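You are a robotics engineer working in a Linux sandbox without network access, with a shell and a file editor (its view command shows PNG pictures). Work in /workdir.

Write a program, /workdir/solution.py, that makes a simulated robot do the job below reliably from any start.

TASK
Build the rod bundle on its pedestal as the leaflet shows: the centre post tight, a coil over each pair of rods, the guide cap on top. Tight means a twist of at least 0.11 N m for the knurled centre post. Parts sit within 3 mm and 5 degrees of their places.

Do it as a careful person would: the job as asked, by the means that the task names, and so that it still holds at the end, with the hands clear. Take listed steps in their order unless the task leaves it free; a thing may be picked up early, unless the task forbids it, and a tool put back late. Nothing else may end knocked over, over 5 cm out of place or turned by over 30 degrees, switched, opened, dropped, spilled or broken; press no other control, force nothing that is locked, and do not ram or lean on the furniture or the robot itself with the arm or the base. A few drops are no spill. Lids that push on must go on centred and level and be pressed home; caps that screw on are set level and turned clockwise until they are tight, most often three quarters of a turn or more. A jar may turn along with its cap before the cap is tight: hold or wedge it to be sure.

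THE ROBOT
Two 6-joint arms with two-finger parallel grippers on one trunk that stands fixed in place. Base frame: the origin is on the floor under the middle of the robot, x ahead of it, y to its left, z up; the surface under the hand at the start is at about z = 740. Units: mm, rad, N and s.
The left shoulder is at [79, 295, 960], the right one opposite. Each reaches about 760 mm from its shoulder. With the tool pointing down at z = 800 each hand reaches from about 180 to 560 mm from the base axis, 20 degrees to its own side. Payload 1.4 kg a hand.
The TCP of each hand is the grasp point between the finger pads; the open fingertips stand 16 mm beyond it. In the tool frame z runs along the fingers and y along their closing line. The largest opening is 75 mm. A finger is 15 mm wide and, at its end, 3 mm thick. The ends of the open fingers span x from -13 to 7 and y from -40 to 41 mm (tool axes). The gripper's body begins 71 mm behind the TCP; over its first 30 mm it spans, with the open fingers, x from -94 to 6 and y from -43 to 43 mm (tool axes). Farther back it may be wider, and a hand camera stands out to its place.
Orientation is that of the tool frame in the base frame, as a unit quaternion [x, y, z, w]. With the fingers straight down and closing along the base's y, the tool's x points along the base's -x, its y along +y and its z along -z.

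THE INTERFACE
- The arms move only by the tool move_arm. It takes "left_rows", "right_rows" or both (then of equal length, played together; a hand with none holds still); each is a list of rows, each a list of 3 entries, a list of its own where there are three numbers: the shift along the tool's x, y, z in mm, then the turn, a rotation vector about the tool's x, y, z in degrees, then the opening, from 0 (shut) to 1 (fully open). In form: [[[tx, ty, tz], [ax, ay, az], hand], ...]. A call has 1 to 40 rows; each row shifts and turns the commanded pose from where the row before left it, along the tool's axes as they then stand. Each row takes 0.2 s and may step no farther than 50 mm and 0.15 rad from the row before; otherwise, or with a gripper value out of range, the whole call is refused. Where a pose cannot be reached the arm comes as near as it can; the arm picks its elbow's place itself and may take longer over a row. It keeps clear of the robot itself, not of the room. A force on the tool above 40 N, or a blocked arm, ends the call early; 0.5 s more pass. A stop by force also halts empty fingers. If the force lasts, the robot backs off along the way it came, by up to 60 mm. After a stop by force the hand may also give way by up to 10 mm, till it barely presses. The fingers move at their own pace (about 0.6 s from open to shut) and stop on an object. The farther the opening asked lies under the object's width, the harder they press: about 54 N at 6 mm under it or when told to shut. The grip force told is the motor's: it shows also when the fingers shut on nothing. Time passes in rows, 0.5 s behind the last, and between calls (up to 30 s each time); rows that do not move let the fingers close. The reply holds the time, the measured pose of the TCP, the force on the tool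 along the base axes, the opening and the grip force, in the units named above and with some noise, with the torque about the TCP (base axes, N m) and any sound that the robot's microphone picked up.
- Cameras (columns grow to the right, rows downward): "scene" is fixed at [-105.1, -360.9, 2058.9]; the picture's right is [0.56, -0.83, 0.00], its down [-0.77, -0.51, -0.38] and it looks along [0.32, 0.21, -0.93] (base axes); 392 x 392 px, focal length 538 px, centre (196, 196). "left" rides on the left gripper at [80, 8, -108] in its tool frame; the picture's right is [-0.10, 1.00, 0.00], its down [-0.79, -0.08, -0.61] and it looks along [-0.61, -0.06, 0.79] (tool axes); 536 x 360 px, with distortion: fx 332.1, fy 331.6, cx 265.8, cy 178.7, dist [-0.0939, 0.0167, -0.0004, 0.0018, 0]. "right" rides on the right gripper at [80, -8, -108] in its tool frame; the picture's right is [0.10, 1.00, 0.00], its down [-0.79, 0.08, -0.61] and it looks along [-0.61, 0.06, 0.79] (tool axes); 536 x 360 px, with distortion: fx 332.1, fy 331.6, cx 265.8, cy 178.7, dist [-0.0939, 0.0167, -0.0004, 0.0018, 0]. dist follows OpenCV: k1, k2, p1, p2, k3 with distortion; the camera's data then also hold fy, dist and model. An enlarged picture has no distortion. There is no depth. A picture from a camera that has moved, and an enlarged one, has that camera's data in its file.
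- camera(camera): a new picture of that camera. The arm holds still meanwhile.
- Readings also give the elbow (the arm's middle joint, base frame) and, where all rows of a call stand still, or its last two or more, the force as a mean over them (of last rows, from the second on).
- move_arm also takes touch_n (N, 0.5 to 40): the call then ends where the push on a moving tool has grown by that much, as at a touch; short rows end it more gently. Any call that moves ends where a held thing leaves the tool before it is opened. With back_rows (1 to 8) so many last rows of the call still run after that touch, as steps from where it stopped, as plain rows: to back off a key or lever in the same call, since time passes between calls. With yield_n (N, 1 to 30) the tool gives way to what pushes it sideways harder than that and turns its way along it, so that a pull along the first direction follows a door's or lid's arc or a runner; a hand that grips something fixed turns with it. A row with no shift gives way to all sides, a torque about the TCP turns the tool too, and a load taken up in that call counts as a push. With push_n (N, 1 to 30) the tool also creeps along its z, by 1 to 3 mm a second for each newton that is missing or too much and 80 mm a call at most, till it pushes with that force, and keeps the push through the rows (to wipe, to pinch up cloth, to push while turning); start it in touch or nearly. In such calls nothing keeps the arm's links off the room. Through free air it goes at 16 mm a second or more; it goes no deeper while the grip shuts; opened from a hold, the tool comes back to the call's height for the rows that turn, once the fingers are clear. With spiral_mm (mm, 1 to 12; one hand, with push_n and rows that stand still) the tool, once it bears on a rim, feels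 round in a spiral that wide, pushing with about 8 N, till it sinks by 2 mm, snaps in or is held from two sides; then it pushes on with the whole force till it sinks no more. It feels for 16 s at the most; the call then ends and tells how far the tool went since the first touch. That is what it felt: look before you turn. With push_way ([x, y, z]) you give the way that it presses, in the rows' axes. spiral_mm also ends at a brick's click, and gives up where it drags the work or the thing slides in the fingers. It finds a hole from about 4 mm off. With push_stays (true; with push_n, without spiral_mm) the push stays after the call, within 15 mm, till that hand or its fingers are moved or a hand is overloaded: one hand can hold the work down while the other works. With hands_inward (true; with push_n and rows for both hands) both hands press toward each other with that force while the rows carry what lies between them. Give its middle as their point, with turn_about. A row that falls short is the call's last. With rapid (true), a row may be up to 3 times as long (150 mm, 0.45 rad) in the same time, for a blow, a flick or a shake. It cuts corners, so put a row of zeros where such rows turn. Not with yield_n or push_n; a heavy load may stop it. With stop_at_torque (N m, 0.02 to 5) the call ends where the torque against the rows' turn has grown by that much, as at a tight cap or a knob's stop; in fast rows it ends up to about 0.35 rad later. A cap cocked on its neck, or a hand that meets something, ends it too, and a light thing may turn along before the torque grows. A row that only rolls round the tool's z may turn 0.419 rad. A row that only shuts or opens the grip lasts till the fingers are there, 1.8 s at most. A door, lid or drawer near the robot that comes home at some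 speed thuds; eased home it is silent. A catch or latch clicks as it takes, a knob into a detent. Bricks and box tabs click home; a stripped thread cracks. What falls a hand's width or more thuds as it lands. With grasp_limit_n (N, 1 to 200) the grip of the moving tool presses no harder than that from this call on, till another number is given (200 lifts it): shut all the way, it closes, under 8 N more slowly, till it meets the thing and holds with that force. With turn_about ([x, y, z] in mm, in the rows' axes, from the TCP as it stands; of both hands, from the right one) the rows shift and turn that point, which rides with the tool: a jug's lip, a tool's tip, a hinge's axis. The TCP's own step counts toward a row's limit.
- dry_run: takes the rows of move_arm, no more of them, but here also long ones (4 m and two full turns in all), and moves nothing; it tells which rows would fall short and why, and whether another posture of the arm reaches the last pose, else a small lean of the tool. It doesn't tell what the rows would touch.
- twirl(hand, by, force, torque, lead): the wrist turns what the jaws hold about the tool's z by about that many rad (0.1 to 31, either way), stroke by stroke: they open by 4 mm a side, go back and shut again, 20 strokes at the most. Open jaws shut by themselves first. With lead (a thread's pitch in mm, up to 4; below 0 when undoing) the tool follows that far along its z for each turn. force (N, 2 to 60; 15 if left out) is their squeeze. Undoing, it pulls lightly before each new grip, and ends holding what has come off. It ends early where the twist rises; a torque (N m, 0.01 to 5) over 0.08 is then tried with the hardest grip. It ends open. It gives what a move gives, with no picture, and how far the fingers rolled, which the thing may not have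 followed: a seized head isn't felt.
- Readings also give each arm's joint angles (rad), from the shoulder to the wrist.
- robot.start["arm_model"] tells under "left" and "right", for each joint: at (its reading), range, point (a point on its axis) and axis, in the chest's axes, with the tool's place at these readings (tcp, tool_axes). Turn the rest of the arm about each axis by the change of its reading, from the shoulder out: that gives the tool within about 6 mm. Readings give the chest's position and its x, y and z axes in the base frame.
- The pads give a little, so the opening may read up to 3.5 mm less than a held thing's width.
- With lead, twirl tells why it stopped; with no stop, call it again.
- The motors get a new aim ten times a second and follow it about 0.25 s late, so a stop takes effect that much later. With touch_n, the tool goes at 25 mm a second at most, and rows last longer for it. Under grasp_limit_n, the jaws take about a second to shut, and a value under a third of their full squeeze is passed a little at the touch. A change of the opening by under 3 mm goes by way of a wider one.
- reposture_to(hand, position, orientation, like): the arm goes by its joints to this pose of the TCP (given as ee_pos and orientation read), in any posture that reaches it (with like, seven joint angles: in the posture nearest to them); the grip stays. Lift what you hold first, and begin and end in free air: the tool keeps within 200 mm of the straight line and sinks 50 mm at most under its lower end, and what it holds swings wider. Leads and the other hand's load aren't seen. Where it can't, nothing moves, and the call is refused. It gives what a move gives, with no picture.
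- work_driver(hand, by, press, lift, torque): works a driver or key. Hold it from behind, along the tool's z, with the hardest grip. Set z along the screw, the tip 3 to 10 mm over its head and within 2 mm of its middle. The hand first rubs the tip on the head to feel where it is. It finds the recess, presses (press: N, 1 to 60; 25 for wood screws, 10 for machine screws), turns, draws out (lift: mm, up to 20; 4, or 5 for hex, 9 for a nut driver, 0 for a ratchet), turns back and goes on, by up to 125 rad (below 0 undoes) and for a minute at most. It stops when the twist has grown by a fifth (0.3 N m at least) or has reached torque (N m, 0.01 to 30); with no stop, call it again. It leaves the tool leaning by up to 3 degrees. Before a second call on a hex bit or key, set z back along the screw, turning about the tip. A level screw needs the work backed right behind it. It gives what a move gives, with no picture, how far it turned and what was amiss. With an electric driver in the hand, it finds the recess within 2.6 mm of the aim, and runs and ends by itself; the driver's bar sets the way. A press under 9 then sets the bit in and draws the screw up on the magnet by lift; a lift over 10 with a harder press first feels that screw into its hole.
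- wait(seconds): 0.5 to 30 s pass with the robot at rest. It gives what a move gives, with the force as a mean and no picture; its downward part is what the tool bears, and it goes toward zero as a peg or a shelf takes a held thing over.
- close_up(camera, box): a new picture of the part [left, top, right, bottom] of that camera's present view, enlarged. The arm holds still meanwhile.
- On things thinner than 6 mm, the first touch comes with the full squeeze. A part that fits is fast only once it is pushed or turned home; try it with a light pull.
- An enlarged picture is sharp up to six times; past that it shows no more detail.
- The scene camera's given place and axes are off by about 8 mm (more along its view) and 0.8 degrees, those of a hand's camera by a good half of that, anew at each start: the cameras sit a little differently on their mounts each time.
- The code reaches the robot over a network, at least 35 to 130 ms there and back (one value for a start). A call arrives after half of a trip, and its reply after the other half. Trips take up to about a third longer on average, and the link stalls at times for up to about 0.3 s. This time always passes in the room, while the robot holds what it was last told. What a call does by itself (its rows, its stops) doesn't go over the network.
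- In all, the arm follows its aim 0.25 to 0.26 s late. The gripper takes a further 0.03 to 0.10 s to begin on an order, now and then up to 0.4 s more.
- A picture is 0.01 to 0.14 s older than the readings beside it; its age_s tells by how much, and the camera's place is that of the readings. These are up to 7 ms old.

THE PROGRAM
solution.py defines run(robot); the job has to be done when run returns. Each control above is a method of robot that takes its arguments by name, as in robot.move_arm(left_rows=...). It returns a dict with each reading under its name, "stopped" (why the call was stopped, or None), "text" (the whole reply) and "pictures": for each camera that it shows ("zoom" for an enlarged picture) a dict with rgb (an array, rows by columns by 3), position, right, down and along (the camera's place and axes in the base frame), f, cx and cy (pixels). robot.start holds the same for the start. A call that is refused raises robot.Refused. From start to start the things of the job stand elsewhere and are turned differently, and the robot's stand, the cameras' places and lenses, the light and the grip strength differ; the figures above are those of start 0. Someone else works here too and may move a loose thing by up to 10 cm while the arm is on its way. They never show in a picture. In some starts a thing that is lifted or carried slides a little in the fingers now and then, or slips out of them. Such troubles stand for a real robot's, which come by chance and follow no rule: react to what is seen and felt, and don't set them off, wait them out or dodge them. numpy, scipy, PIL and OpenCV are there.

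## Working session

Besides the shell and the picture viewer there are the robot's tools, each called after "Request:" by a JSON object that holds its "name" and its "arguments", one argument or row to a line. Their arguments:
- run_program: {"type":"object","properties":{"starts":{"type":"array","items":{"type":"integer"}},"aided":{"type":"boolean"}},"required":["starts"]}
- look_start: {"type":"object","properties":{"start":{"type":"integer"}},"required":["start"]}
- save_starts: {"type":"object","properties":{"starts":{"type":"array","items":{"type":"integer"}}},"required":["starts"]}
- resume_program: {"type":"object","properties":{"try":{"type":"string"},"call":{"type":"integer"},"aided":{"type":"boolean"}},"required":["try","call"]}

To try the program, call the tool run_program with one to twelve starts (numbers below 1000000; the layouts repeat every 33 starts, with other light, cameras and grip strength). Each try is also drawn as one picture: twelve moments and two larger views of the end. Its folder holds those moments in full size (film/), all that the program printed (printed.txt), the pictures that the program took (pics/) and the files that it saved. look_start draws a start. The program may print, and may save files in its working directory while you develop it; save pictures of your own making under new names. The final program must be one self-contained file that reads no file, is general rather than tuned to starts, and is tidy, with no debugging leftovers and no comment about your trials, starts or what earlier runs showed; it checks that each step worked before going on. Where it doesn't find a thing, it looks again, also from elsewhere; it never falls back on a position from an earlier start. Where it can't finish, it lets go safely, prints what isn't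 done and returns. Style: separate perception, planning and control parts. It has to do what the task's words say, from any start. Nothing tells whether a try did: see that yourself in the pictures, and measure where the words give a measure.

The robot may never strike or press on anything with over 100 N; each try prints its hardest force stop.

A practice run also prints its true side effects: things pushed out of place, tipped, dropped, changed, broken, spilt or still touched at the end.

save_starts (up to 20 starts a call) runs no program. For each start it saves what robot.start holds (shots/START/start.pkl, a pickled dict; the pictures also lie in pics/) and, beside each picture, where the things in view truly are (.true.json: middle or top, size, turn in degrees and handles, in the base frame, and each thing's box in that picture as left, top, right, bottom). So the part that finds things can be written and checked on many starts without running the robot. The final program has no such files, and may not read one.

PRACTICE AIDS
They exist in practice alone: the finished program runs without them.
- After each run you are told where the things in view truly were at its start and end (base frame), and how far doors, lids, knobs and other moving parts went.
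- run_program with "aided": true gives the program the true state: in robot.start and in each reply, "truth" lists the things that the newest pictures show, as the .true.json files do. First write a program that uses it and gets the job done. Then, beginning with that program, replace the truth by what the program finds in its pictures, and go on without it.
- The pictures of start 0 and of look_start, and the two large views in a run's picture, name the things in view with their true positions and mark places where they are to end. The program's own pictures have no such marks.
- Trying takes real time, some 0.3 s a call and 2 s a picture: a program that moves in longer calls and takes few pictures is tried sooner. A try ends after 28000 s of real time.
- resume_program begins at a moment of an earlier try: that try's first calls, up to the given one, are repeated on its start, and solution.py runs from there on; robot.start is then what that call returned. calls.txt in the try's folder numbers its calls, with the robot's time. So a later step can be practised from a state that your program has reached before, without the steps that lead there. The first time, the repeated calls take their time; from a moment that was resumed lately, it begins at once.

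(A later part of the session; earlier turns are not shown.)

Request:
{"name": "run_program", "arguments": {
  "starts": [99,100,110,112,113,114,118,121,122,125,126,130],
  "aided": true
}}

```text
start 99: the program ran to its end; ended at 345 s after 160 calls; force stops 0; side effects: none; picture: runs/043_start99/film.png
truly, at the start (base frame, mm): rod collar middle [233.0, -294.0, 772.0], turned -3.0 degrees; blue-tipped rod middle [386.0, 212.0, 810.0], turned -90.0 degrees; blue-tipped rod middle [386.0, 174.0, 810.0], turned -90.0 degrees; blue-tipped rod middle [386.0, 136.0, 810.0], turned -90.0 degrees; blue-tipped rod middle [386.0, 98.0, 810.0], turned -90.0 degrees; blue-tipped rod middle [430.0, 212.0, 810.0], turned -90.0 degrees; blue-tipped rod middle [430.0, 174.0, 810.0], turned -90.0 degrees; blue-tipped rod middle [430.0, 136.0, 810.0], turned -90.0 degrees; blue-tipped rod middle [430.0, 98.0, 810.0], turned -90.0 degrees; tied copper coil middle [250.0, 206.0, 757.0], turned -172.0 degrees; tied copper coil middle [271.0, -23.0, 757.0], turned 6.0 degrees; tied copper coil middle [391.0, 296.0, 757.0], turned -88.0 degrees; tied copper coil middle [331.0, 234.0, 765.0], turned -180.0 degrees; guide cap middle [424.0, -371.0, 765.0], turned 78.0 degrees; knurled centre post middle [421.0, -153.0, 765.0], turned -65.0 degrees; setting pedestal middle [380.0, -60.0, 761.0], turned -90.0 degrees
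truly, at the end (base frame, mm): rod collar middle [380.0, -60.0, 805.0], turned -90.0 degrees; blue-tipped rod middle [386.0, 212.0, 810.0], turned -90.0 degrees; blue-tipped rod middle [386.0, 174.0, 810.0], turned -90.0 degrees; blue-tipped rod middle [386.0, 136.0, 810.0], turned -90.0 degrees; blue-tipped rod middle [386.0, 98.0, 810.0], turned -90.0 degrees; blue-tipped rod middle [430.0, 212.0, 810.0], turned -90.0 degrees; blue-tipped rod middle [430.0, 174.0, 810.0], turned -90.0 degrees; blue-tipped rod middle [430.0, 136.0, 810.0], turned -90.0 degrees; blue-tipped rod middle [430.0, 98.0, 810.0], turned -90.0 degrees; tied copper coil middle [250.0, 206.0, 757.0], turned -172.0 degrees; tied copper coil middle [271.0, -23.0, 757.0], turned 6.0 degrees; tied copper coil middle [391.0, 296.0, 757.0], turned -88.0 degrees; tied copper coil middle [331.0, 234.0, 765.0], turned 180.0 degrees; guide cap middle [424.0, -371.0, 765.0], turned 78.0 degrees; setting pedestal middle [380.0, -60.0, 761.0], turned -90.0 degrees; bundle leaflet middle [648.0, -39.0, 873.0], turned -98.0 degrees
Setback: the post isn't in its place
Setback: the post had to be pushed clear
Setback: the post had to be pushed clear
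Setback: the post is out of the fingers' reach
Setback: the post is out of the fingers' reach
Setback: the post isn't where it was
Setback: the post isn't where it was
Traceback (most recent call last):
  File "solution.py", line 3027, in run
    rest(job)
    ~~~~^^^^^
  File "solution.py", line 2999, in rest
    job.persist(job.screw_on if shape is POST else job.fit,seat); checkpoint(job)
    ~~~~~~~~~~~^^^^^^^^^^^^^^^^^^^^^^^^^^^^^^^^^^^^^^^^^^^^^^^^^
  File "solution.py", line 2852, in persist
    raise Unfinished(reason)
<run_path>.Unfinished: the post isn't where it was
real 497 sim 344.7 calls 160 {'move_arm': 322, 'close_up': 78}

start 100: the program ran to its end; ended at 832 s after 495 calls; force stops 0; side effects: none; picture: runs/043_start100/film.png
truly, at the start (base frame, mm): rod collar middle [319.0, -121.0, 776.0], turned -137.0 degrees; blue-tipped rod middle [436.0, 308.0, 810.0], turned -89.0 degrees; blue-tipped rod middle [437.0, 270.0, 810.0], turned -89.0 degrees; blue-tipped rod middle [437.0, 232.0, 810.0], turned -89.0 degrees; blue-tipped rod middle [438.0, 194.0, 810.0], turned -89.0 degrees; blue-tipped rod middle [480.0, 309.0, 810.0], turned -89.0 degrees; blue-tipped rod middle [481.0, 271.0, 810.0], turned -89.0 degrees; blue-tipped rod middle [481.0, 233.0, 810.0], turned -89.0 degrees; blue-tipped rod middle [482.0, 195.0, 810.0], turned -89.0 degrees; tied copper coil middle [355.0, 298.0, 765.0], turned -51.0 degrees; tied copper coil middle [588.0, 352.0, 757.0], turned 125.0 degrees; tied copper coil middle [329.0, 418.0, 757.0], turned 52.0 degrees; tied copper coil middle [366.0, 239.0, 765.0], turned -179.0 degrees; guide cap middle [282.0, -267.0, 757.0], turned -105.0 degrees; knurled centre post middle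 [582.0, -325.0, 772.0], turned 42.0 degrees; setting pedestal middle [430.0, 40.0, 761.0], turned -90.0 degrees
truly, at the end (base frame, mm): rod collar middle [430.0, 40.0, 805.0], turned -91.0 degrees; blue-tipped rod middle [402.0, 31.0, 846.0], turned -133.0 degrees; blue-tipped rod middle [441.0, 68.0, 846.0], turned 14.0 degrees; blue-tipped rod middle [459.0, 49.0, 846.0], turned -102.0 degrees; blue-tipped rod middle [458.0, 30.0, 846.0], turned -78.0 degrees; blue-tipped rod middle [402.0, 50.0, 846.0], turned -177.0 degrees; blue-tipped rod middle [421.0, 69.0, 846.0], turned -14.0 degrees; blue-tipped rod middle [420.0, 12.0, 846.0], turned -11.0 degrees; blue-tipped rod middle [439.0, 11.0, 846.0], turned -45.0 degrees; tied copper coil middle [402.0, 41.0, 823.0], turned -178.0 degrees; tied copper coil middle [431.0, 12.0, 823.0], turned 90.0 degrees; tied copper coil middle [459.0, 41.0, 823.0], turned -1.0 degrees; tied copper coil middle [431.0, 67.0, 823.0], turned -89.0 degrees; guide cap middle [431.0, 40.0, 907.0], turned -2.0 degrees; knurled centre post middle [430.0, 40.0, 858.0], turned 86.0 degrees; rod board middle [431.0, 251.0, 753.0], turned -89.0 degrees
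ROLL 0
BUILT
real 1686 sim 831.5 calls 495 {'move_arm': 1147, 'close_up': 151}

start 110: the program did not end by itself; ended at 825 s after 475 calls; force stops 0; side effects: none; picture: runs/043_start110/film.png
truly, at the start (base frame, mm): rod collar middle [462.0, -177.0, 781.0], turned -90.0 degrees; blue-tipped rod middle [436.0, 262.0, 810.0], turned -90.0 degrees; blue-tipped rod middle [436.0, 224.0, 810.0], turned -90.0 degrees; blue-tipped rod middle [436.0, 186.0, 810.0], turned -90.0 degrees; blue-tipped rod middle [436.0, 148.0, 810.0], turned -90.0 degrees; blue-tipped rod middle [480.0, 262.0, 810.0], turned -90.0 degrees; blue-tipped rod middle [480.0, 224.0, 810.0], turned -90.0 degrees; blue-tipped rod middle [480.0, 186.0, 810.0], turned -90.0 degrees; blue-tipped rod middle [480.0, 148.0, 810.0], turned -90.0 degrees; tied copper coil middle [690.0, 295.0, 757.0], turned 140.0 degrees; tied copper coil middle [411.0, 387.0, 757.0], turned 22.0 degrees; tied copper coil middle [303.0, 274.0, 757.0], turned -165.0 degrees; tied copper coil middle [388.0, 489.0, 757.0], turned -170.0 degrees; guide cap middle [286.0, -259.0, 757.0], turned -83.0 degrees; knurled centre post middle [592.0, -283.0, 772.0], turned 132.0 degrees; rod board middle [430.0, 205.0, 753.0], turned -90.0 degrees
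truly, at the end (base frame, mm): rod collar middle [430.0, -10.0, 805.0], turned -91.0 degrees; blue-tipped rod middle [402.0, -19.0, 846.0], turned -136.0 degrees; blue-tipped rod middle [441.0, 18.0, 846.0], turned -57.0 degrees; blue-tipped rod middle [459.0, 0.0, 846.0], turned -106.0 degrees; blue-tipped rod middle [459.0, -20.0, 846.0], turned -74.0 degrees; blue-tipped rod middle [402.0, 0.0, 846.0], turned 179.0 degrees; blue-tipped rod middle [421.0, 19.0, 846.0], turned -12.0 degrees; blue-tipped rod middle [420.0, -38.0, 846.0], turned -13.0 degrees; blue-tipped rod middle [440.0, -38.0, 846.0], turned -46.0 degrees; tied copper coil middle [400.0, -10.0, 823.0], turned 179.0 degrees; tied copper coil middle [429.0, -39.0, 823.0], turned 90.0 degrees; tied copper coil middle [430.0, 16.0, 823.0], turned -89.0 degrees; tied copper coil middle [456.0, -11.0, 823.0], turned -2.0 degrees; guide cap middle [431.0, -9.0, 907.0], turned -90.0 degrees; knurled centre post middle [430.0, -10.0, 858.0], turned -153.0 degrees; rod board middle [430.0, 205.0, 753.0], turned -90.0 degrees
ROLL 0
Setback: the coil had to be pushed clear
Setback: stopped in row 9 (right hand): the held thing left the tool; the commanded pose is now the measured one
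Setback: the cap isn't where it was
Setback: the cap isn't where it was
BUILT

start 112: the program ran to its end; ended at 874 s after 498 calls; force stops 0; side effects: none; picture: runs/043_start112/film.png
truly, at the start (base frame, mm): rod collar middle [422.0, -271.0, 781.0], turned -87.0 degrees; blue-tipped rod middle [446.0, 151.0, 810.0], turned -89.0 degrees; blue-tipped rod middle [447.0, 113.0, 810.0], turned -89.0 degrees; blue-tipped rod middle [447.0, 75.0, 810.0], turned -89.0 degrees; blue-tipped rod middle [448.0, 37.0, 810.0], turned -89.0 degrees; blue-tipped rod middle [490.0, 152.0, 810.0], turned -89.0 degrees; blue-tipped rod middle [490.0, 114.0, 810.0], turned -89.0 degrees; blue-tipped rod middle [491.0, 76.0, 810.0], turned -89.0 degrees; blue-tipped rod middle [492.0, 38.0, 810.0], turned -89.0 degrees; tied copper coil middle [451.0, 340.0, 757.0], turned 78.0 degrees; tied copper coil middle [279.0, 284.0, 757.0], turned 62.0 degrees; tied copper coil middle [395.0, 100.0, 765.0], turned 23.0 degrees; tied copper coil middle [307.0, -98.0, 757.0], turned 81.0 degrees; guide cap middle [351.0, -518.0, 757.0], turned 128.0 degrees; knurled centre post middle [302.0, -367.0, 772.0], turned -95.0 degrees; setting pedestal middle [430.0, -110.0, 761.0], turned -90.0 degrees
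truly, at the end (base frame, mm): rod collar middle [430.0, -110.0, 805.0], turned -90.0 degrees; blue-tipped rod middle [458.0, -100.0, 846.0], turned -100.0 degrees; blue-tipped rod middle [401.0, -119.0, 846.0], turned -132.0 degrees; blue-tipped rod middle [458.0, -119.0, 846.0], turned -57.0 degrees; blue-tipped rod middle [440.0, -138.0, 846.0], turned -146.0 degrees; blue-tipped rod middle [440.0, -81.0, 846.0], turned -43.0 degrees; blue-tipped rod middle [402.0, -100.0, 846.0], turned -89.0 degrees; blue-tipped rod middle [420.0, -81.0, 846.0], turned -136.0 degrees; blue-tipped rod middle [420.0, -138.0, 846.0], turned -176.0 degrees; tied copper coil middle [431.0, -82.0, 823.0], turned -91.0 degrees; tied copper coil middle [428.0, -137.0, 823.0], turned 89.0 degrees; tied copper coil middle [457.0, -108.0, 823.0], turned 2.0 degrees; tied copper coil middle [400.0, -110.0, 823.0], turned 1.0 degrees; guide cap middle [430.0, -109.0, 907.0], turned 179.0 degrees; knurled centre post middle [430.0, -110.0, 858.0], turned -125.0 degrees; collar board middle [447.0, -328.0, 749.0], turned -93.0 degrees
ROLL 0
BUILT
real 1655 sim 874.2 calls 498 {'move_arm': 1324, 'close_up': 148}

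start 113: the program ran to its end; ended at 869 s after 492 calls; force stops 0; side effects: none; picture: runs/043_start113/film.png
truly, at the start (base frame, mm): rod collar middle [403.0, -400.0, 772.0], turned 118.0 degrees; blue-tipped rod middle [442.0, 270.0, 810.0], turned -91.0 degrees; blue-tipped rod middle [441.0, 232.0, 810.0], turned -91.0 degrees; blue-tipped rod middle [441.0, 194.0, 810.0], turned -91.0 degrees; blue-tipped rod middle [440.0, 156.0, 810.0], turned -91.0 degrees; blue-tipped rod middle [486.0, 270.0, 810.0], turned -91.0 degrees; blue-tipped rod middle [485.0, 232.0, 810.0], turned -91.0 degrees; blue-tipped rod middle [485.0, 194.0, 810.0], turned -91.0 degrees; blue-tipped rod middle [484.0, 156.0, 810.0], turned -91.0 degrees; tied copper coil middle [252.0, 129.0, 757.0], turned 97.0 degrees; tied copper coil middle [343.0, 355.0, 757.0], turned -173.0 degrees; tied copper coil middle [300.0, -180.0, 757.0], turned -6.0 degrees; tied copper coil middle [278.0, 22.0, 757.0], turned -65.0 degrees; guide cap middle [548.0, -305.0, 762.0], turned 94.0 degrees; knurled centre post middle [298.0, -245.0, 772.0], turned -151.0 degrees; setting pedestal middle [430.0, -10.0, 761.0], turned -90.0 degrees
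truly, at the end (base frame, mm): rod collar middle [430.0, -10.0, 805.0], turned 179.0 degrees; blue-tipped rod middle [402.0, 0.0, 846.0], turned -178.0 degrees; blue-tipped rod middle [440.0, 19.0, 846.0], turned -59.0 degrees; blue-tipped rod middle [459.0, 0.0, 846.0], turned -104.0 degrees; blue-tipped rod middle [459.0, -20.0, 846.0], turned -80.0 degrees; blue-tipped rod middle [421.0, 19.0, 846.0], turned -167.0 degrees; blue-tipped rod middle [402.0, -19.0, 846.0], turned -40.0 degrees; blue-tipped rod middle [440.0, -38.0, 846.0], turned -33.0 degrees; tied copper coil middle [403.0, -9.0, 823.0], turned -4.0 degrees; tied copper coil middle [429.0, 19.0, 823.0], turned 88.0 degrees; tied copper coil middle [428.0, -37.0, 823.0], turned -92.0 degrees; tied copper coil middle [457.0, -11.0, 823.0], turned -2.0 degrees; guide cap middle [431.0, -8.0, 907.0], turned -180.0 degrees; rod board middle [435.0, 213.0, 753.0], turned -91.0 degrees; collar board middle [438.0, -221.0, 749.0], turned -93.0 degrees
Setback: the rack isn't seen clearly
ROLL 0
BUILT
real 1610 sim 868.6 calls 492 {'move_arm': 1297, 'close_up': 146}

start 114: the program ran to its end; ended at 922 s after 490 calls; force stops 0; side effects: none; picture: runs/043_start114/film.png
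truly, at the start (base frame, mm): rod collar middle [365.0, -195.0, 781.0], turned -30.0 degrees; blue-tipped rod middle [374.0, 254.0, 810.0], turned -91.0 degrees; blue-tipped rod middle [373.0, 216.0, 810.0], turned -91.0 degrees; blue-tipped rod middle [372.0, 178.0, 810.0], turned -91.0 degrees; blue-tipped rod middle [372.0, 140.0, 810.0], turned -91.0 degrees; blue-tipped rod middle [418.0, 253.0, 810.0], turned -91.0 degrees; blue-tipped rod middle [417.0, 216.0, 810.0], turned -91.0 degrees; blue-tipped rod middle [416.0, 178.0, 810.0], turned -91.0 degrees; blue-tipped rod middle [416.0, 140.0, 810.0], turned -91.0 degrees; tied copper coil middle [235.0, 41.0, 757.0], turned -106.0 degrees; tied copper coil middle [221.0, 124.0, 757.0], turned 30.0 degrees; tied copper coil middle [498.0, 375.0, 757.0], turned -129.0 degrees; tied copper coil middle [392.0, 361.0, 757.0], turned 6.0 degrees; guide cap middle [516.0, -321.0, 762.0], turned -176.0 degrees; knurled centre post middle [473.0, -191.0, 780.0], turned 147.0 degrees; setting pedestal middle [380.0, -10.0, 761.0], turned -90.0 degrees
truly, at the end (base frame, mm): rod collar middle [380.0, -10.0, 805.0], turned -91.0 degrees; blue-tipped rod middle [352.0, 0.0, 846.0], turned -169.0 degrees; blue-tipped rod middle [371.0, 18.0, 846.0], turned -5.0 degrees; blue-tipped rod middle [409.0, 0.0, 846.0], turned -95.0 degrees; blue-tipped rod middle [408.0, -20.0, 846.0], turned -104.0 degrees; blue-tipped rod middle [352.0, -19.0, 846.0], turned -138.0 degrees; blue-tipped rod middle [390.0, 19.0, 846.0], turned -79.0 degrees; blue-tipped rod middle [370.0, -38.0, 846.0], turned -1.0 degrees; blue-tipped rod middle [390.0, -38.0, 846.0], turned -34.0 degrees; tied copper coil middle [380.0, 17.0,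 823.0], turned -88.0 degrees; tied copper coil middle [353.0, -10.0, 823.0], turned 179.0 degrees; tied copper coil middle [408.0, -11.0, 823.0], turned -180.0 degrees; tied copper coil middle [379.0, -37.0, 823.0], turned -90.0 degrees; guide cap middle [381.0, -10.0, 907.0], turned -90.0 degrees; knurled centre post middle [380.0, -10.0, 858.0], turned 115.0 degrees; rod board middle [367.0, 198.0, 753.0], turned -91.0 degrees
ROLL 0
BUILT
real 1734 sim 922.1 calls 490 {'move_arm': 1360, 'close_up': 151}

start 118: the program ran to its end; ended at 938 s after 525 calls; force stops 0; side effects: none; picture: runs/043_start118/film.png
truly, at the start (base frame, mm): rod collar middle [378.0, -503.0, 772.0], turned 7.0 degrees; blue-tipped rod middle [495.0, 160.0, 810.0], turned -86.0 degrees; blue-tipped rod middle [498.0, 122.0, 810.0], turned -86.0 degrees; blue-tipped rod middle [501.0, 84.0, 810.0], turned -86.0 degrees; blue-tipped rod middle [504.0, 46.0, 810.0], turned -86.0 degrees; blue-tipped rod middle [539.0, 163.0, 810.0], turned -86.0 degrees; blue-tipped rod middle [542.0, 125.0, 810.0], turned -86.0 degrees; blue-tipped rod middle [545.0, 87.0, 810.0], turned -86.0 degrees; blue-tipped rod middle [548.0, 49.0, 810.0], turned -86.0 degrees; tied copper coil middle [343.0, 151.0, 757.0], turned 95.0 degrees; tied copper coil middle [334.0, -16.0, 757.0], turned -149.0 degrees; tied copper coil middle [334.0, 60.0, 757.0], turned -38.0 degrees; tied copper coil middle [348.0, -99.0, 757.0], turned -45.0 degrees; guide cap middle [683.0, -391.0, 757.0], turned -54.0 degrees; knurled centre post middle [351.0, -236.0, 772.0], turned -30.0 degrees; setting pedestal middle [480.0, -110.0, 761.0], turned -90.0 degrees
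truly, at the end (base frame, mm): rod collar middle [480.0, -110.0, 805.0], turned 90.0 degrees; blue-tipped rod middle [508.0, -100.0, 846.0], turned -101.0 degrees; blue-tipped rod middle [470.0, -138.0, 846.0], turned -102.0 degrees; blue-tipped rod middle [490.0, -138.0, 846.0], turned -68.0 degrees; blue-tipped rod middle [508.0, -119.0, 846.0], turned -31.0 degrees; blue-tipped rod middle [490.0, -81.0, 846.0], turned -55.0 degrees; blue-tipped rod middle [451.0, -119.0, 846.0], turned -56.0 degrees; blue-tipped rod middle [470.0, -81.0, 846.0], turned -12.0 degrees; blue-tipped rod middle [451.0, -100.0, 846.0], turned -71.0 degrees; tied copper coil middle [507.0, -109.0, 823.0], turned 0.0 degrees; tied copper coil middle [481.0, -83.0, 823.0], turned 89.0 degrees; tied copper coil middle [451.0, -112.0, 823.0], turned 0.0 degrees; tied copper coil middle [479.0, -138.0, 823.0], turned -90.0 degrees; guide cap middle [480.0, -108.0, 907.0], turned 0.0 degrees; knurled centre post middle [480.0, -110.0, 858.0], turned -44.0 degrees; collar board middle [480.0, -325.0, 749.0], turned -90.0 degrees
ROLL 0
Setback: stopped in row 9 (right hand): the held thing left the tool; the commanded pose is now the measured one
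BUILT
real 1850 sim 938.4 calls 525 {'move_arm': 1299, 'close_up': 169}

start 121: the program ran to its end; ended at 884 s after 497 calls; force stops 0; side effects: none; picture: runs/043_start121/film.png
truly, at the start (base frame, mm): rod collar middle [392.0, -191.0, 780.0], turned 179.0 degrees; blue-tipped rod middle [454.0, 271.0, 810.0], turned -94.0 degrees; blue-tipped rod middle [451.0, 233.0, 810.0], turned -94.0 degrees; blue-tipped rod middle [449.0, 195.0, 810.0], turned -94.0 degrees; blue-tipped rod middle [446.0, 157.0, 810.0], turned -94.0 degrees; blue-tipped rod middle [498.0, 268.0, 810.0], turned -94.0 degrees; blue-tipped rod middle [495.0, 230.0, 810.0], turned -94.0 degrees; blue-tipped rod middle [493.0, 192.0, 810.0], turned -94.0 degrees; blue-tipped rod middle [490.0, 154.0, 810.0], turned -94.0 degrees; tied copper coil middle [302.0, 25.0, 757.0], turned 94.0 degrees; tied copper coil middle [291.0, 212.0, 757.0], turned 152.0 degrees; tied copper coil middle [308.0, -91.0, 757.0], turned 78.0 degrees; tied copper coil middle [262.0, 128.0, 757.0], turned -176.0 degrees; guide cap middle [481.0, -321.0, 765.0], turned -52.0 degrees; knurled centre post middle [303.0, -153.0, 772.0], turned 157.0 degrees; rod board middle [444.0, 215.0, 753.0], turned -94.0 degrees
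truly, at the end (base frame, mm): rod collar middle [430.0, -10.0, 805.0], turned 179.0 degrees; blue-tipped rod middle [402.0, 0.0, 846.0], turned 174.0 degrees; blue-tipped rod middle [421.0, 19.0, 846.0], turned -79.0 degrees; blue-tipped rod middle [459.0, 0.0, 846.0], turned 102.0 degrees; blue-tipped rod middle [458.0, -20.0, 846.0], turned -57.0 degrees; blue-tipped rod middle [401.0, -19.0, 846.0], turned -140.0 degrees; blue-tipped rod middle [440.0, 18.0, 846.0], turned -79.0 degrees; blue-tipped rod middle [420.0, -38.0, 846.0], turned -8.0 degrees; blue-tipped rod middle [439.0, -38.0, 846.0], turned -34.0 degrees; tied copper coil middle [431.0, 17.0, 823.0], turned 90.0 degrees; tied copper coil middle [431.0, -38.0, 823.0], turned 93.0 degrees; tied copper coil middle [400.0, -9.0, 823.0], turned 179.0 degrees; tied copper coil middle [457.0, -10.0, 823.0], turned -179.0 degrees; guide cap middle [431.0, -10.0, 907.0], turned -1.0 degrees; knurled centre post middle [430.0, -10.0, 858.0], turned -159.0 degrees; rod board middle [444.0, 215.0, 753.0], turned -94.0 degrees
ROLL 0
BUILT
real 1714 sim 883.9 calls 497 {'move_arm': 1386, 'close_up': 145}

start 122: the program ran to its end; ended at 895 s after 510 calls; force stops 0; side effects: none; picture: runs/043_start122/film.png
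truly, at the start (base frame, mm): rod collar middle [324.0, -157.0, 772.0], turned -15.0 degrees; blue-tipped rod middle [509.0, 202.0, 810.0], turned -96.0 degrees; blue-tipped rod middle [505.0, 165.0, 810.0], turned -96.0 degrees; blue-tipped rod middle [501.0, 127.0, 810.0], turned -96.0 degrees; blue-tipped rod middle [497.0, 89.0, 810.0], turned -96.0 degrees; blue-tipped rod middle [553.0, 198.0, 810.0], turned -96.0 degrees; blue-tipped rod middle [549.0, 160.0, 810.0], turned -96.0 degrees; blue-tipped rod middle [545.0, 122.0, 810.0], turned -96.0 degrees; blue-tipped rod middle [541.0, 84.0, 810.0], turned -96.0 degrees; tied copper coil middle [440.0, 126.0, 765.0], turned 13.0 degrees; tied copper coil middle [348.0, -2.0, 757.0], turned -12.0 degrees; tied copper coil middle [564.0, 319.0, 757.0], turned -131.0 degrees; tied copper coil middle [469.0, 411.0, 757.0], turned 84.0 degrees; guide cap middle [546.0, -294.0, 765.0], turned 38.0 degrees; knurled centre post middle [441.0, -279.0, 780.0], turned 92.0 degrees; setting pedestal middle [480.0, -60.0, 761.0], turned -90.0 degrees
truly, at the end (base frame, mm): rod collar middle [480.0, -60.0, 805.0], turned 0.0 degrees; blue-tipped rod middle [509.0, -50.0, 846.0], turned -98.0 degrees; blue-tipped rod middle [471.0, -88.0, 846.0], turned -82.0 degrees; blue-tipped rod middle [490.0, -88.0, 846.0], turned -124.0 degrees; blue-tipped rod middle [509.0, -70.0, 846.0], turned -36.0 degrees; blue-tipped rod middle [490.0, -32.0, 846.0], turned -127.0 degrees; blue-tipped rod middle [452.0, -70.0, 846.0], turned -126.0 degrees; blue-tipped rod middle [471.0, -32.0, 846.0], turned -79.0 degrees; tied copper coil middle [480.0, -89.0, 823.0], turned 90.0 degrees; tied copper coil middle [509.0, -59.0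, 823.0], turned 0.0 degrees; tied copper coil middle [451.0, -60.0, 823.0], turned -179.0 degrees; tied copper coil middle [481.0, -32.0, 823.0], turned -91.0 degrees; guide cap middle [481.0, -59.0, 907.0], turned 90.0 degrees; knurled centre post middle [480.0, -60.0, 858.0], turned 106.0 degrees; collar board middle [480.0, -275.0, 749.0], turned -90.0 degrees; rod board middle [497.0, 146.0, 753.0], turned -96.0 degrees
Setback: the rack isn't seen clearly
ROLL 0
BUILT
real 1740 sim 895.4 calls 510 {'move_arm': 1198, 'close_up': 166}

start 125: the program ran to its end; ended at 269 s after 156 calls; force stops 0; side effects: none; picture: runs/043_start125/film.png
truly, at the start (base frame, mm): rod collar middle [328.0, -97.0, 772.0], turned 81.0 degrees; blue-tipped rod middle [487.0, 322.0, 810.0], turned -93.0 degrees; blue-tipped rod middle [485.0, 284.0, 810.0], turned -93.0 degrees; blue-tipped rod middle [483.0, 246.0, 810.0], turned -93.0 degrees; blue-tipped rod middle [481.0, 208.0, 810.0], turned -93.0 degrees; blue-tipped rod middle [531.0, 319.0, 810.0], turned -93.0 degrees; blue-tipped rod middle [529.0, 282.0, 810.0], turned -93.0 degrees; blue-tipped rod middle [527.0, 244.0, 810.0], turned -93.0 degrees; blue-tipped rod middle [524.0, 206.0, 810.0], turned -93.0 degrees; tied copper coil middle [407.0, 249.0, 765.0], turned 84.0 degrees; tied copper coil middle [635.0, 396.0, 757.0], turned -2.0 degrees; tied copper coil middle [335.0, 10.0, 757.0], turned 119.0 degrees; tied copper coil middle [337.0, 147.0, 757.0], turned 99.0 degrees; guide cap middle [337.0, -279.0, 757.0], turned 50.0 degrees; knurled centre post middle [588.0, 37.0, 772.0], turned -92.0 degrees; setting pedestal middle [480.0, 40.0, 761.0], turned -90.0 degrees
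truly, at the end (base frame, mm): rod collar middle [480.0, 40.0, 805.0], turned 90.0 degrees; blue-tipped rod middle [487.0, 322.0, 810.0], turned -93.0 degrees; blue-tipped rod middle [485.0, 284.0, 810.0], turned -93.0 degrees; blue-tipped rod middle [483.0, 246.0, 810.0], turned -93.0 degrees; blue-tipped rod middle [481.0, 208.0, 810.0], turned -93.0 degrees; blue-tipped rod middle [531.0, 319.0, 810.0], turned -93.0 degrees; blue-tipped rod middle [529.0, 282.0, 810.0], turned -93.0 degrees; blue-tipped rod middle [527.0, 244.0, 810.0], turned -93.0 degrees; blue-tipped rod middle [524.0, 206.0, 810.0], turned -93.0 degrees; tied copper coil middle [407.0, 249.0, 765.0], turned 84.0 degrees; tied copper coil middle [635.0, 396.0, 757.0], turned -2.0 degrees; tied copper coil middle [335.0, 10.0, 757.0], turned 119.0 degrees; tied copper coil middle [337.0, 147.0, 757.0], turned 99.0 degrees; guide cap middle [337.0, -279.0, 757.0], turned 50.0 degrees; knurled centre post middle [588.0, 37.0, 772.0], turned -92.0 degrees; setting pedestal middle [480.0, 40.0, 761.0], turned -90.0 degrees
Setback: the fingers missed the post
Setback: the fingers missed the post
Setback: the fingers missed the post
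Setback: the fingers missed the post
Setback: the fingers missed the post
Setback: the post isn't seen where it was
Setback: the fingers missed the post
Traceback (most recent call last):
  File "solution.py", line 3027, in run
    rest(job)
    ~~~~^^^^^
  File "solution.py", line 2999, in rest
    job.persist(job.screw_on if shape is POST else job.fit,seat); checkpoint(job)
    ~~~~~~~~~~~^^^^^^^^^^^^^^^^^^^^^^^^^^^^^^^^^^^^^^^^^^^^^^^^^
  File "solution.py", line 2852, in persist
    raise Unfinished(reason)
<run_path>.Unfinished: the fingers missed the post
real 377 sim 268.5 calls 156 {'move_arm': 267, 'close_up': 67}

start 126: the program ran to its end; ended at 952 s after 529 calls; force stops 0; side effects: none; picture: runs/043_start126/film.png
truly, at the start (base frame, mm): rod collar middle [241.0, -468.0, 772.0], turned -162.0 degrees; blue-tipped rod middle [386.0, 112.0, 810.0], turned -90.0 degrees; blue-tipped rod middle [386.0, 74.0, 810.0], turned -90.0 degrees; blue-tipped rod middle [386.0, 36.0, 810.0], turned -90.0 degrees; blue-tipped rod middle [386.0, -2.0, 810.0], turned -90.0 degrees; blue-tipped rod middle [430.0, 112.0, 810.0], turned -90.0 degrees; blue-tipped rod middle [430.0, 74.0, 810.0], turned -90.0 degrees; blue-tipped rod middle [430.0, 36.0, 810.0], turned -90.0 degrees; blue-tipped rod middle [430.0, -2.0, 810.0], turned -90.0 degrees; tied copper coil middle [513.0, 254.0, 757.0], turned 92.0 degrees; tied copper coil middle [496.0, 198.0, 757.0], turned -78.0 degrees; tied copper coil middle [262.0, -153.0, 757.0], turned 81.0 degrees; tied copper coil middle [221.0, 57.0, 757.0], turned 146.0 degrees; guide cap middle [411.0, -500.0, 765.0], turned -97.0 degrees; knurled centre post middle [327.0, -298.0, 780.0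], turned 38.0 degrees; rod board middle [380.0, 55.0, 753.0], turned -90.0 degrees
truly, at the end (base frame, mm): rod collar middle [380.0, -160.0, 805.0], turned 179.0 degrees; blue-tipped rod middle [390.0, -132.0, 846.0], turned -124.0 degrees; blue-tipped rod middle [352.0, -169.0, 846.0], turned -78.0 degrees; blue-tipped rod middle [408.0, -170.0, 846.0], turned -168.0 degrees; blue-tipped rod middle [389.0, -189.0, 846.0], turned -167.0 degrees; blue-tipped rod middle [371.0, -131.0, 846.0], turned -139.0 degrees; blue-tipped rod middle [352.0, -150.0, 846.0], turned -169.0 degrees; blue-tipped rod middle [409.0, -151.0, 846.0], turned 88.0 degrees; blue-tipped rod middle [370.0, -188.0, 846.0], turned 178.0 degrees; tied copper coil middle [382.0, -130.0, 823.0], turned 92.0 degrees; tied copper coil middle [354.0, -161.0, 823.0], turned 1.0 degrees; tied copper coil middle [408.0, -161.0, 823.0], turned 0.0 degrees; tied copper coil middle [381.0, -187.0, 823.0], turned 92.0 degrees; guide cap middle [381.0, -160.0, 907.0], turned -1.0 degrees; knurled centre post middle [380.0, -160.0, 858.0], turned 125.0 degrees; collar board middle [383.0, -396.0, 749.0], turned -91.0 degrees
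Setback: the rod doesn't go in
ROLL 0
BUILT
real 1813 sim 951.5 calls 529 {'move_arm': 1457, 'close_up': 162}

start 130: the program ran to its end; ended at 857 s after 469 calls; force stops 0; side effects: none; picture: runs/043_start130/film.png
truly, at the start (base frame, mm): rod collar middle [469.0, -231.0, 781.0], turned 62.0 degrees; blue-tipped rod middle [495.0, 220.0, 810.0], turned -86.0 degrees; blue-tipped rod middle [498.0, 183.0, 810.0], turned -86.0 degrees; blue-tipped rod middle [539.0, 224.0, 810.0], turned -86.0 degrees; blue-tipped rod middle [542.0, 186.0, 810.0], turned -86.0 degrees; tied copper coil middle [526.0, 316.0, 757.0], turned -171.0 degrees; tied copper coil middle [357.0, 300.0, 757.0], turned 16.0 degrees; tied copper coil middle [348.0, 247.0, 757.0], turned 101.0 degrees; tied copper coil middle [433.0, 213.0, 765.0], turned -177.0 degrees; guide cap middle [338.0, -400.0, 757.0], turned -15.0 degrees; setting pedestal middle [480.0, -60.0, 761.0], turned -90.0 degrees; rod board middle [493.0, 163.0, 753.0], turned -86.0 degrees; collar board middle [500.0, -294.0, 749.0], turned -92.0 degrees
truly, at the end (base frame, mm): rod collar middle [480.0, -60.0, 805.0], turned 89.0 degrees; blue-tipped rod middle [508.0, -51.0, 846.0], turned -102.0 degrees; blue-tipped rod middle [470.0, -89.0, 846.0], turned -85.0 degrees; blue-tipped rod middle [489.0, -89.0, 846.0], turned -101.0 degrees; blue-tipped rod middle [508.0, -70.0, 846.0], turned -74.0 degrees; blue-tipped rod middle [490.0, -32.0, 846.0], turned -57.0 degrees; blue-tipped rod middle [452.0, -70.0, 846.0], turned -35.0 degrees; blue-tipped rod middle [470.0, -32.0, 846.0], turned 8.0 degrees; blue-tipped rod middle [452.0, -50.0, 846.0], turned -70.0 degrees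; tied copper coil middle [453.0, -61.0, 823.0], turned -179.0 degrees; tied copper coil middle [481.0, -32.0, 823.0], turned 89.0 degrees; tied copper coil middle [478.0, -88.0, 823.0], turned 89.0 degrees; tied copper coil middle [506.0, -60.0, 823.0], turned 179.0 degrees; guide cap middle [480.0, -61.0, 907.0], turned 90.0 degrees; knurled centre post middle [480.0, -60.0, 858.0], turned -95.0 degrees; collar board middle [500.0, -293.0, 749.0], turned -92.0 degrees
ROLL 0
BUILT
real 1577 sim 857.1 calls 469 {'move_arm': 1080, 'close_up': 152}
```

```bash
cd /workdir; ls -la runs/043_start110/*.pkl | grep -v job_; ls -la runs/043_start112/notes.pkl; grep -v " see: \| tip: \|arrived" runs/043_start99/notes.txt | cut -c1-150 | sed -n '6,90p'
```

```text
-rw-r--r-- 1 agent agent       0 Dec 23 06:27 runs/043_start110/notes.pkl
-rw-r--r-- 1 agent agent 116773336 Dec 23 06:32 runs/043_start112/notes.pkl
[53 87s] stock: pedestal [370.5 -66.6 756. ] tilt 0.0 sc 1.00/0
[53 87s] stock: leaflet [632.3 -50.3 873.4] tilt 0.0 sc 0.00/0
[53 87s] stock: collar [ 217.9 -297.1  774.7] tilt 1.3 sc 0.92/279
[53 87s] stock: post [ 407.6 -161.9  766.9] tilt 60.3 sc 0.87/80
[53 87s] stock: cap [ 405.3 -378.2  764.9] tilt 0.3 sc 0.86/228
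[53 87s] stock: coil [388.4 291.8 760.7] tilt 1.2 sc 0.98/59
[53 87s] stock: coil [330.2 231.3 762.7] tilt 1.0 sc 0.99/75
[53 87s] stock: coil [263.4 -28.2 760.3] tilt 2.6 sc 1.00/60
[53 87s] stock: coil [248.9 198.4 760.8] tilt 1.7 sc 1.00/60
[53 87s] stock: rack [405.4 148.4 756.6] tilt 0.1 sc 1.00/83
[56 96s] inspect: collar [ 217.8 -297.6  772. ] tilt 0.8 sc 0.91/271
[56 96s] grasp: right cost 3.3 w 24/48 pitch 0 h 13 collar [ 217.8 -297.6  772. ] tilt 0.8 sc 0.91/279
[58 103s] above: collar [ 215.9 -297.9  771.5] tilt 0.1 sc 0.94/275 [-1.9 -0.5 -0.5  0.6  0.2 -0.1]
[64 109s] closed: 23.50 [-2.4  0.1 -1.1 -0.1 -0.4  0.1]
[66 111s] place: collar [370.5 -66.6 806. ] 0 1.11
[69 117s] held: collar [369.8 -63.  837. ] tilt 0.8 sc 0.81/190 [ 1.2  0.   0.6 -0.2  0.2 -0.1]
[70 120s] peck: [ 0.1  0.4 -6.9] [-0.1  0.2 -1.9]
[71 120s] sink: [ 0.6  0.4 -0.2] 0.00 [0.6 0.1 0.4]
[75 124s] confirm: collar [370.2 -66.7 805.3] tilt 0.5 sc 0.85/241 [-0.3 -0.1 -0.2 -0.3 -0.5 -0. ] 0.17 True 0.62
checkpoint 75
[77 131s] inspect: post [ 410.1 -161.7  762.7] tilt 61.9 sc 0.99/97
[77 131s] grasp: right cost 14.9 w 22/32 pitch 70 h 15 post [ 410.1 -161.7  762.7] tilt 61.9 sc 0.99/80
[79 143s] above: post [ 408.8 -161.7  764.2] tilt 61.1 sc 0.92/95 [-0.9  1.6  0.6  0.4 -0.8  0. ]
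[83 148s] closed: 20.80 [ 0.1  0.5 -1.2  0.4 -0.1 -0.3]
[85 150s] place: post [370.  -66.6 830.8] 0 10.12
[87 159s] held: post [373.2 -63.9 896.6] tilt 0.6 sc 0.88/84 [ 1.5  0.2  1.6 -0.1 -0.2  0.4]
[88 161s] peck: [-0.4 -0.3 -5.2] [-0.6  0.7  4.9]
[92 164s] confirm: post [370.7 -66.7 863.1] tilt 0.2 sc 0.32/36 [ 0.7 -0.2  0.3  0.1  0.3 -0. ] 0.54 False 0.02
[94 171s] confirm: post [369.7 -66.5 862.4] tilt 0.4 sc 0.48/42 [-0.1  0.  -0.4  0.1  0.1 -0. ] 0.54 True 0.05
[96 175s] confirm: post [370.  -66.6 863.6] tilt 0.4 sc 0.31/31 [ 0.3 -0.   0.8  0.2  0.  -0. ] 0.54 True 0.12
[98 181s] confirm: post [369.7 -66.4 862. ] tilt 0.6 sc 0.55/52 [-0.  -0.  -0.8 -0.1 -0.1 -0. ] 0.54 True 0.03
[100 185s] confirm: post [369.5 -66.7 862.8] tilt 0.6 sc 0.39/38 [-0.1 -0.1 -0.   0.2 -0.1  0. ] 0.54 True 0.03
[102 188s] confirm: post [370.  -66.2 862.4] tilt 0.5 sc 0.22/24 [ 0.2  0.2 -0.4 -0.1  0.1 -0. ] 0.54 True 0.00
Setback: the post isn't in its place
[105 195s] search: 
[108 204s] inspect: post [437.4  -5.9 778.1] tilt 7.0 sc 0.44/49
[108 204s] inspect: post [437.4  -5.9 778.1] tilt 7.0 sc 0.44/49
[110 208s] inspect1: post [423.2   4.8 771. ] tilt 153.6 sc 0.92/180
[110 208s] inspect2: post [423.2   4.8 771. ] tilt 153.6 sc 0.92/180
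[110 208s] push: right 5.36 [-0.7  0.7  0. ] 60.00 [ 0. -0. -1.] [-0.8  0.6 -0. ]
[118 226s] pushed: [-2.4  0.4 -1.7] [ 2.5  3.  -2.4]
Setback: the post had to be pushed clear
[123 237s] search: 
[125 243s] inspect: post [312.    9.1 750. ] tilt 89.3 sc 0.97/122
[126 252s] push: right 17.17 [1.  0.3 0. ] 60.00 [ 0.3 -0.2 -0.9] [ 0.2 -1.   0.3]
[134 266s] pushed: [1.4 2.1 1.1] [-1.8 -1.8  1.3]
Setback: the post had to be pushed clear
[139 277s] search: 
[141 279s] inspect: post [333.9  -2.2 750.9] tilt 90.0 sc 0.97/66
Setback: the post is out of the fingers' reach
[144 292s] inspect: post [336.3  -2.1 751. ] tilt 90.2 sc 0.87/68
[144 292s] inspect: post [336.3  -2.1 751. ] tilt 90.2 sc 0.87/68
Setback: the post is out of the fingers' reach
[147 304s] search: 
[150 314s] inspect: post [348.9  12.8 777.4] tilt 1.4 sc 0.23/25
[150 314s] inspect: post [348.9  12.8 777.4] tilt 1.4 sc 0.23/25
[152 318s] inspect1: post [390.9 -28.7 763.5] tilt 136.4 sc 0.47/22
[152 318s] inspect2: post [390.9 -28.7 763.5] tilt 136.4 sc 0.47/22
Setback: the post isn't where it was
[155 329s] search: 
[158 340s] inspect: post [357.7  -0.2 769.4] tilt 59.7 sc 0.00/0
[158 340s] inspect: post [357.7  -0.2 769.4] tilt 59.7 sc 0.00/0
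[160 345s] inspect1: post [350.4 -12.3 757.4] tilt 120.0 sc 0.00/0
[160 345s] inspect2: post [350.4 -12.3 757.4] tilt 120.0 sc 0.00/0
Setback: the post isn't where it was
real 497 sim 344.7 calls 160 {'move_arm': 322, 'close_up': 78}
```

```bash
cd /workdir && grep -v " see: \| tip: \|arrived" runs/043_start125/notes.txt | cut -c1-150 | sed -n '6,62p'
```

```text
[53 87s] stock: pedestal [481.  35. 756.] tilt 0.0 sc 1.00/0
[53 87s] stock: leaflet [728.5  44.8 873.4] tilt 0.0 sc 0.00/0
[53 87s] stock: collar [328.2 -98.7 774.3] tilt 1.1 sc 0.96/280
[53 87s] stock: post [596.5  23.2 750. ] tilt 98.1 sc 0.86/49
[53 87s] stock: cap [ 333.5 -280.5  759.4] tilt 0.6 sc 0.79/209
[53 87s] stock: coil [337.8 143.1 761. ] tilt 2.1 sc 1.00/50
[53 87s] stock: coil [335.5   9.7 759.8] tilt 3.5 sc 1.00/76
[53 87s] stock: coil [409.8 243.6 761.5] tilt 2.1 sc 0.98/59
[53 87s] stock: coil [636.5 385.  760.5] tilt 1.0 sc 1.00/76
[53 87s] stock: rack [508.7 258.7 756.5] tilt 0.1 sc 1.00/80
[55 91s] inspect: collar [ 328.5 -101.2  771.5] tilt 0.6 sc 0.88/253
[55 91s] grasp: left cost 2.8 w 24/48 pitch 20 h 13 collar [ 328.5 -101.2  771.5] tilt 0.6 sc 0.88/280
[57 94s] above: collar [ 328.1 -101.1  771.7] tilt 0.3 sc 0.87/213 [-0.4  0.   0.2 -0.2  0.3  0.1]
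[63 100s] closed: 23.20 [ 0.4  0.3  0.9  0.   0.2 -0. ]
[65 102s] place: collar [481.  35. 806.] 0 0.95
[67 105s] held: collar [482.8  36.  845.6] tilt 0.4 sc 0.86/199 [ 0.9 -0.2  0.5 -0.1  0.2 -0.1]
[68 107s] peck: [ 0.5 -2.  -1.6] [-4.7  3.8  0.8]
[69 107s] held: collar [481.5  31.1 813.6] tilt 0.7 sc 0.87/202 [-0. -0.  0. -0. -0. -0.]
[69 107s] miss: [ 0.4 -3.8  0. ] 0.38 False False
[70 110s] peck: [-3.2  0.4 -0.3] [ 3.3 -2.5  3.2]
[71 110s] held: collar [478.5  34.5 813.2] tilt 0.7 sc 0.87/201 [-0. -0.  0.  0.  0. -0.]
[71 110s] miss: [-3.1 -1.2  0. ] 0.18 False False
[72 112s] peck: [-0.9  0.3 -8.2] [-1.4  0.2 -1. ]
[73 113s] sink: [-0.7  0.4  0.6] 0.00 [ 1.1 -1.9  0.9]
[77 117s] confirm: collar [481.1  35.2 805.5] tilt 0.3 sc 0.86/225 [ 0.1  0.2  0.  -0.2 -0.2  0.3] 0.16 True 0.69
checkpoint 77
[79 121s] inspect: post [599.5  17.7 752.1] tilt 98.2 sc 0.67/74
[79 121s] inspect: post [587.5  30.7 771.6] tilt 1.7 sc 0.90/92
[79 121s] grasp: left cost 7.5 w 10/34 pitch 30 h 45 post [587.5  30.7 771.6] tilt 1.7 sc 0.90/49
[81 124s] above: post [589.   31.3 770.8] tilt 0.9 sc 0.85/82 [ 1.8  0.2 -0.8 -0.7 -0.4  0.1]
[86 129s] closed: 13.50 [ 0.3  0.9  1.4 -0.2 -0.  -0.1]
Setback: the fingers missed the post
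[90 142s] inspect: post [591.1  33.2 772.3] tilt 0.3 sc 0.96/108
[90 142s] grasp: right cost 8.5 w 10/34 pitch 40 h 45 post [591.1  33.2 772.3] tilt 0.3 sc 0.96/49
[92 146s] above: post [591.5  31.6 772.8] tilt 1.2 sc 0.85/80 [-0.3 -1.7  0.5 -0.3  1.3 -0. ]
[99 152s] closed: 13.90 [-2.6 -0.4 -0.9 -0.1 -0.1 -0.1]
Setback: the fingers missed the post
[103 166s] inspect: post [589.5  31.7 769.7] tilt 0.4 sc 0.90/94
[103 166s] grasp: left cost 8.7 w 10/34 pitch 40 h 45 post [589.5  31.7 769.7] tilt 0.4 sc 0.90/49
[105 170s] above: post [590.1  30.2 769.8] tilt 1.6 sc 0.93/83 [ 0.  -1.   0.1  0.9  1.  -0. ]
[111 176s] closed: 13.90 [ 0.2  1.1  0.4  0.1  0.2 -0.2]
Setback: the fingers missed the post
[114 180s] inspect: post [590.9  30.5 769.4] tilt 1.5 sc 0.94/98
[114 180s] grasp: left cost 9.0 w 10/34 pitch 40 h 45 post [590.9  30.5 769.4] tilt 1.5 sc 0.94/49
[116 183s] above: post [590.3  28.6 769.8] tilt 1.8 sc 0.97/88 [-0.3 -1.2  0.4  1.3 -0.6  0. ]
[123 190s] closed: 13.20 [ 1.  -0.3  0.9 -0.  -0.   0. ]
Setback: the fingers missed the post
[127 201s] inspect: post [590.1  30.6 771.7] tilt 0.9 sc 0.97/38
[127 201s] grasp: right cost 9.2 w 10/34 pitch 40 h 45 post [590.1  30.6 771.7] tilt 0.9 sc 0.97/49
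[129 205s] above: post [590.8  32.4 772.4] tilt 1.6 sc 0.91/83 [ 0.4  0.6  0.7 -2.4  0.6  0. ]
[135 212s] closed: 13.70 [ 0.8  0.3  0.5 -0.1  0.2  0.1]
Setback: the fingers missed the post
[139 227s] inspect: post [590.5  29.7 770.9] tilt 1.6 sc 0.42/17
[139 227s] inspect: post [590.3  21.4 769.7] tilt 59.8 sc 0.79/19
[141 232s] inspect1: post [593.9   5.7 771.2] tilt 83.4 sc 0.60/69
[141 232s] inspect2: post [593.9   5.7 771.2] tilt 83.4 sc 0.60/69
[142 238s] grasp: right cost 11.7 w 22/32 pitch 50 h 17 post [593.9   5.7 771.2] tilt 83.4 sc 0.60/49
```

```bash
cd /workdir && grep -n "class Post" -A48 src/b_shapes.py; cat dev/show.py | head -30; python dev/show.py runs/043_start99 87-94 held confirm && cp v/a.png v/b.png; python dev/show.py runs/043_start125 79-92 inspect above
```

```text
280:class Post(Shape):
281-    """Origin in the middle of the underside."""
282-
283-    name, colour = "post", "brass"
284-    LENGTH, THREAD, LEAD = 64.0, 5.0, 1.25
285-    LOOSE = 38.0  # an opening at which the fingers swing freely round it
286-    cones = ((11, 0, 11, 26), (11, 26, 5, 30), (5, 30, 5, 61), (8, 61, 8, LENGTH))
287-    rims = ((11, 0), (11, 26), (8, 61), (8, LENGTH - 0.7))
288-    postures = np.vstack([resting((0,)), resting((0,), (60, 94), range(0, 360, 15))])
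289-    weight, play = 1.0, ((0.4, 0.4, 1.5), 0.5)
290-    grips, alike = (Grip(17, 22), Grip(14, 22, 1, depth=5), Grip(45, 10, 3)), resting(range(0, 360, 15))
291-
292-
293-class Rod(Shape):
294-    """Origin in the middle of the lower end; the blue nose is at the top."""
295-
296-    name, colour, count = "rod", "blue", 8
297-    RADIUS, LENGTH, NOSE, TAPER, TIP = 3.7, 120.0, 100.0, 113.0, 1.5
298-    BLUE = 109.0  # the middle of the nose
299-    cones = ((RADIUS, 0, RADIUS, TAPER), (RADIUS, TAPER, TIP, LENGTH))
300-    blur = 0.15
301-    weight, play = 0.5, (0.4, (1.2, 1.2, 0.1))
302-    # The lower it is held, the more the hand leans, or the rod's upper part would stand before the fingers.
303-    grips = tuple(Grip(height, 7.4, (100 - height) / 60, pitches=range(least, 91, 10))
304-                  for height, least in ((100, -10), (88, 0), (76, 10), (64, 20), (52, 30)))
305-    # A rod on the table is taken with the very corners of the fingertips.
306-    grips += tuple(Grip(height, 7.4, 2, (0 if pitch > 0 else 180,), (pitch,),
307-                        (1.3 - (4.7 if pitch % 180 < 90 else 6) * abs(np.cos(pitch * DEG))) / abs(np.sin(pitch * DEG)))
308-                   for height in (15, 40, 64, 82, 100)
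309-                   for pitch in (-116, -103, -90, -80, -70, -60, -50, 64, 72, 80, 90, 103, 116, 130))
310-    alike = resting(range(0, 360, 15))
311-
312-    def edges(self, eye):
313-        count = 4 + int(60 * min(angle_between(-eye, UP * self.NOSE - eye), 0.5))
314-        return np.vstack([flank_edges((self.RADIUS, 0, self.RADIUS, self.NOSE), eye, count),
315-                          flank_edges((self.RADIUS, self.NOSE, self.RADIUS, self.TAPER), eye, 5, LESS_BLUE),
316-                          flank_edges((self.RADIUS, self.TAPER, self.TIP, self.LENGTH), eye, 4, LESS_BLUE),
317-                          ring_edge(self.TIP, UP * self.LENGTH, 12, eye, LESS_BLUE, UP),
318-                          ring_edge(self.RADIUS, UP * self.NOSE, 20, eye, LESS_BLUE, -UP),
319-                          ring_edge(self.RADIUS, (0, 0, 0), 24, eye)])
320-
321-
322-class Coil(Shape):
323-    """A flat tube along z, wide along y; origin in its middle."""
324-
325-    name, colour, count = "coil", "copper", 4
326-    OUTER, INNER, HALF, ROUNDING, TAPE = 9.75, 6.0, 17.0, 1.8, 2.0
327-    postures = np.vstack([resting(range(0, 180, 12)), resting((0,), (90,), range(0, 180, 12))])
328-    upsets = resting((45, 90, 135), (90,), range(0, 180, 15))
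exec(open('/workdir/dev/lib.py').read())
N=loads(open(sys.argv[1]+'/notes.pkl','rb').read())
if len(sys.argv)>2:
    lo,hi=map(int,sys.argv[2].split('-')); N=[n for n in N if lo<=n[1]<=hi]
if len(sys.argv)>3: N=[n for n in N if n[0] in sys.argv[3].split(',')]
sheet([label(draw(v,th,1.),f'{n} {tag} {th.score if th else 0:.2f}') for tag,n,v,th,*_ in N[:12]],3)
```

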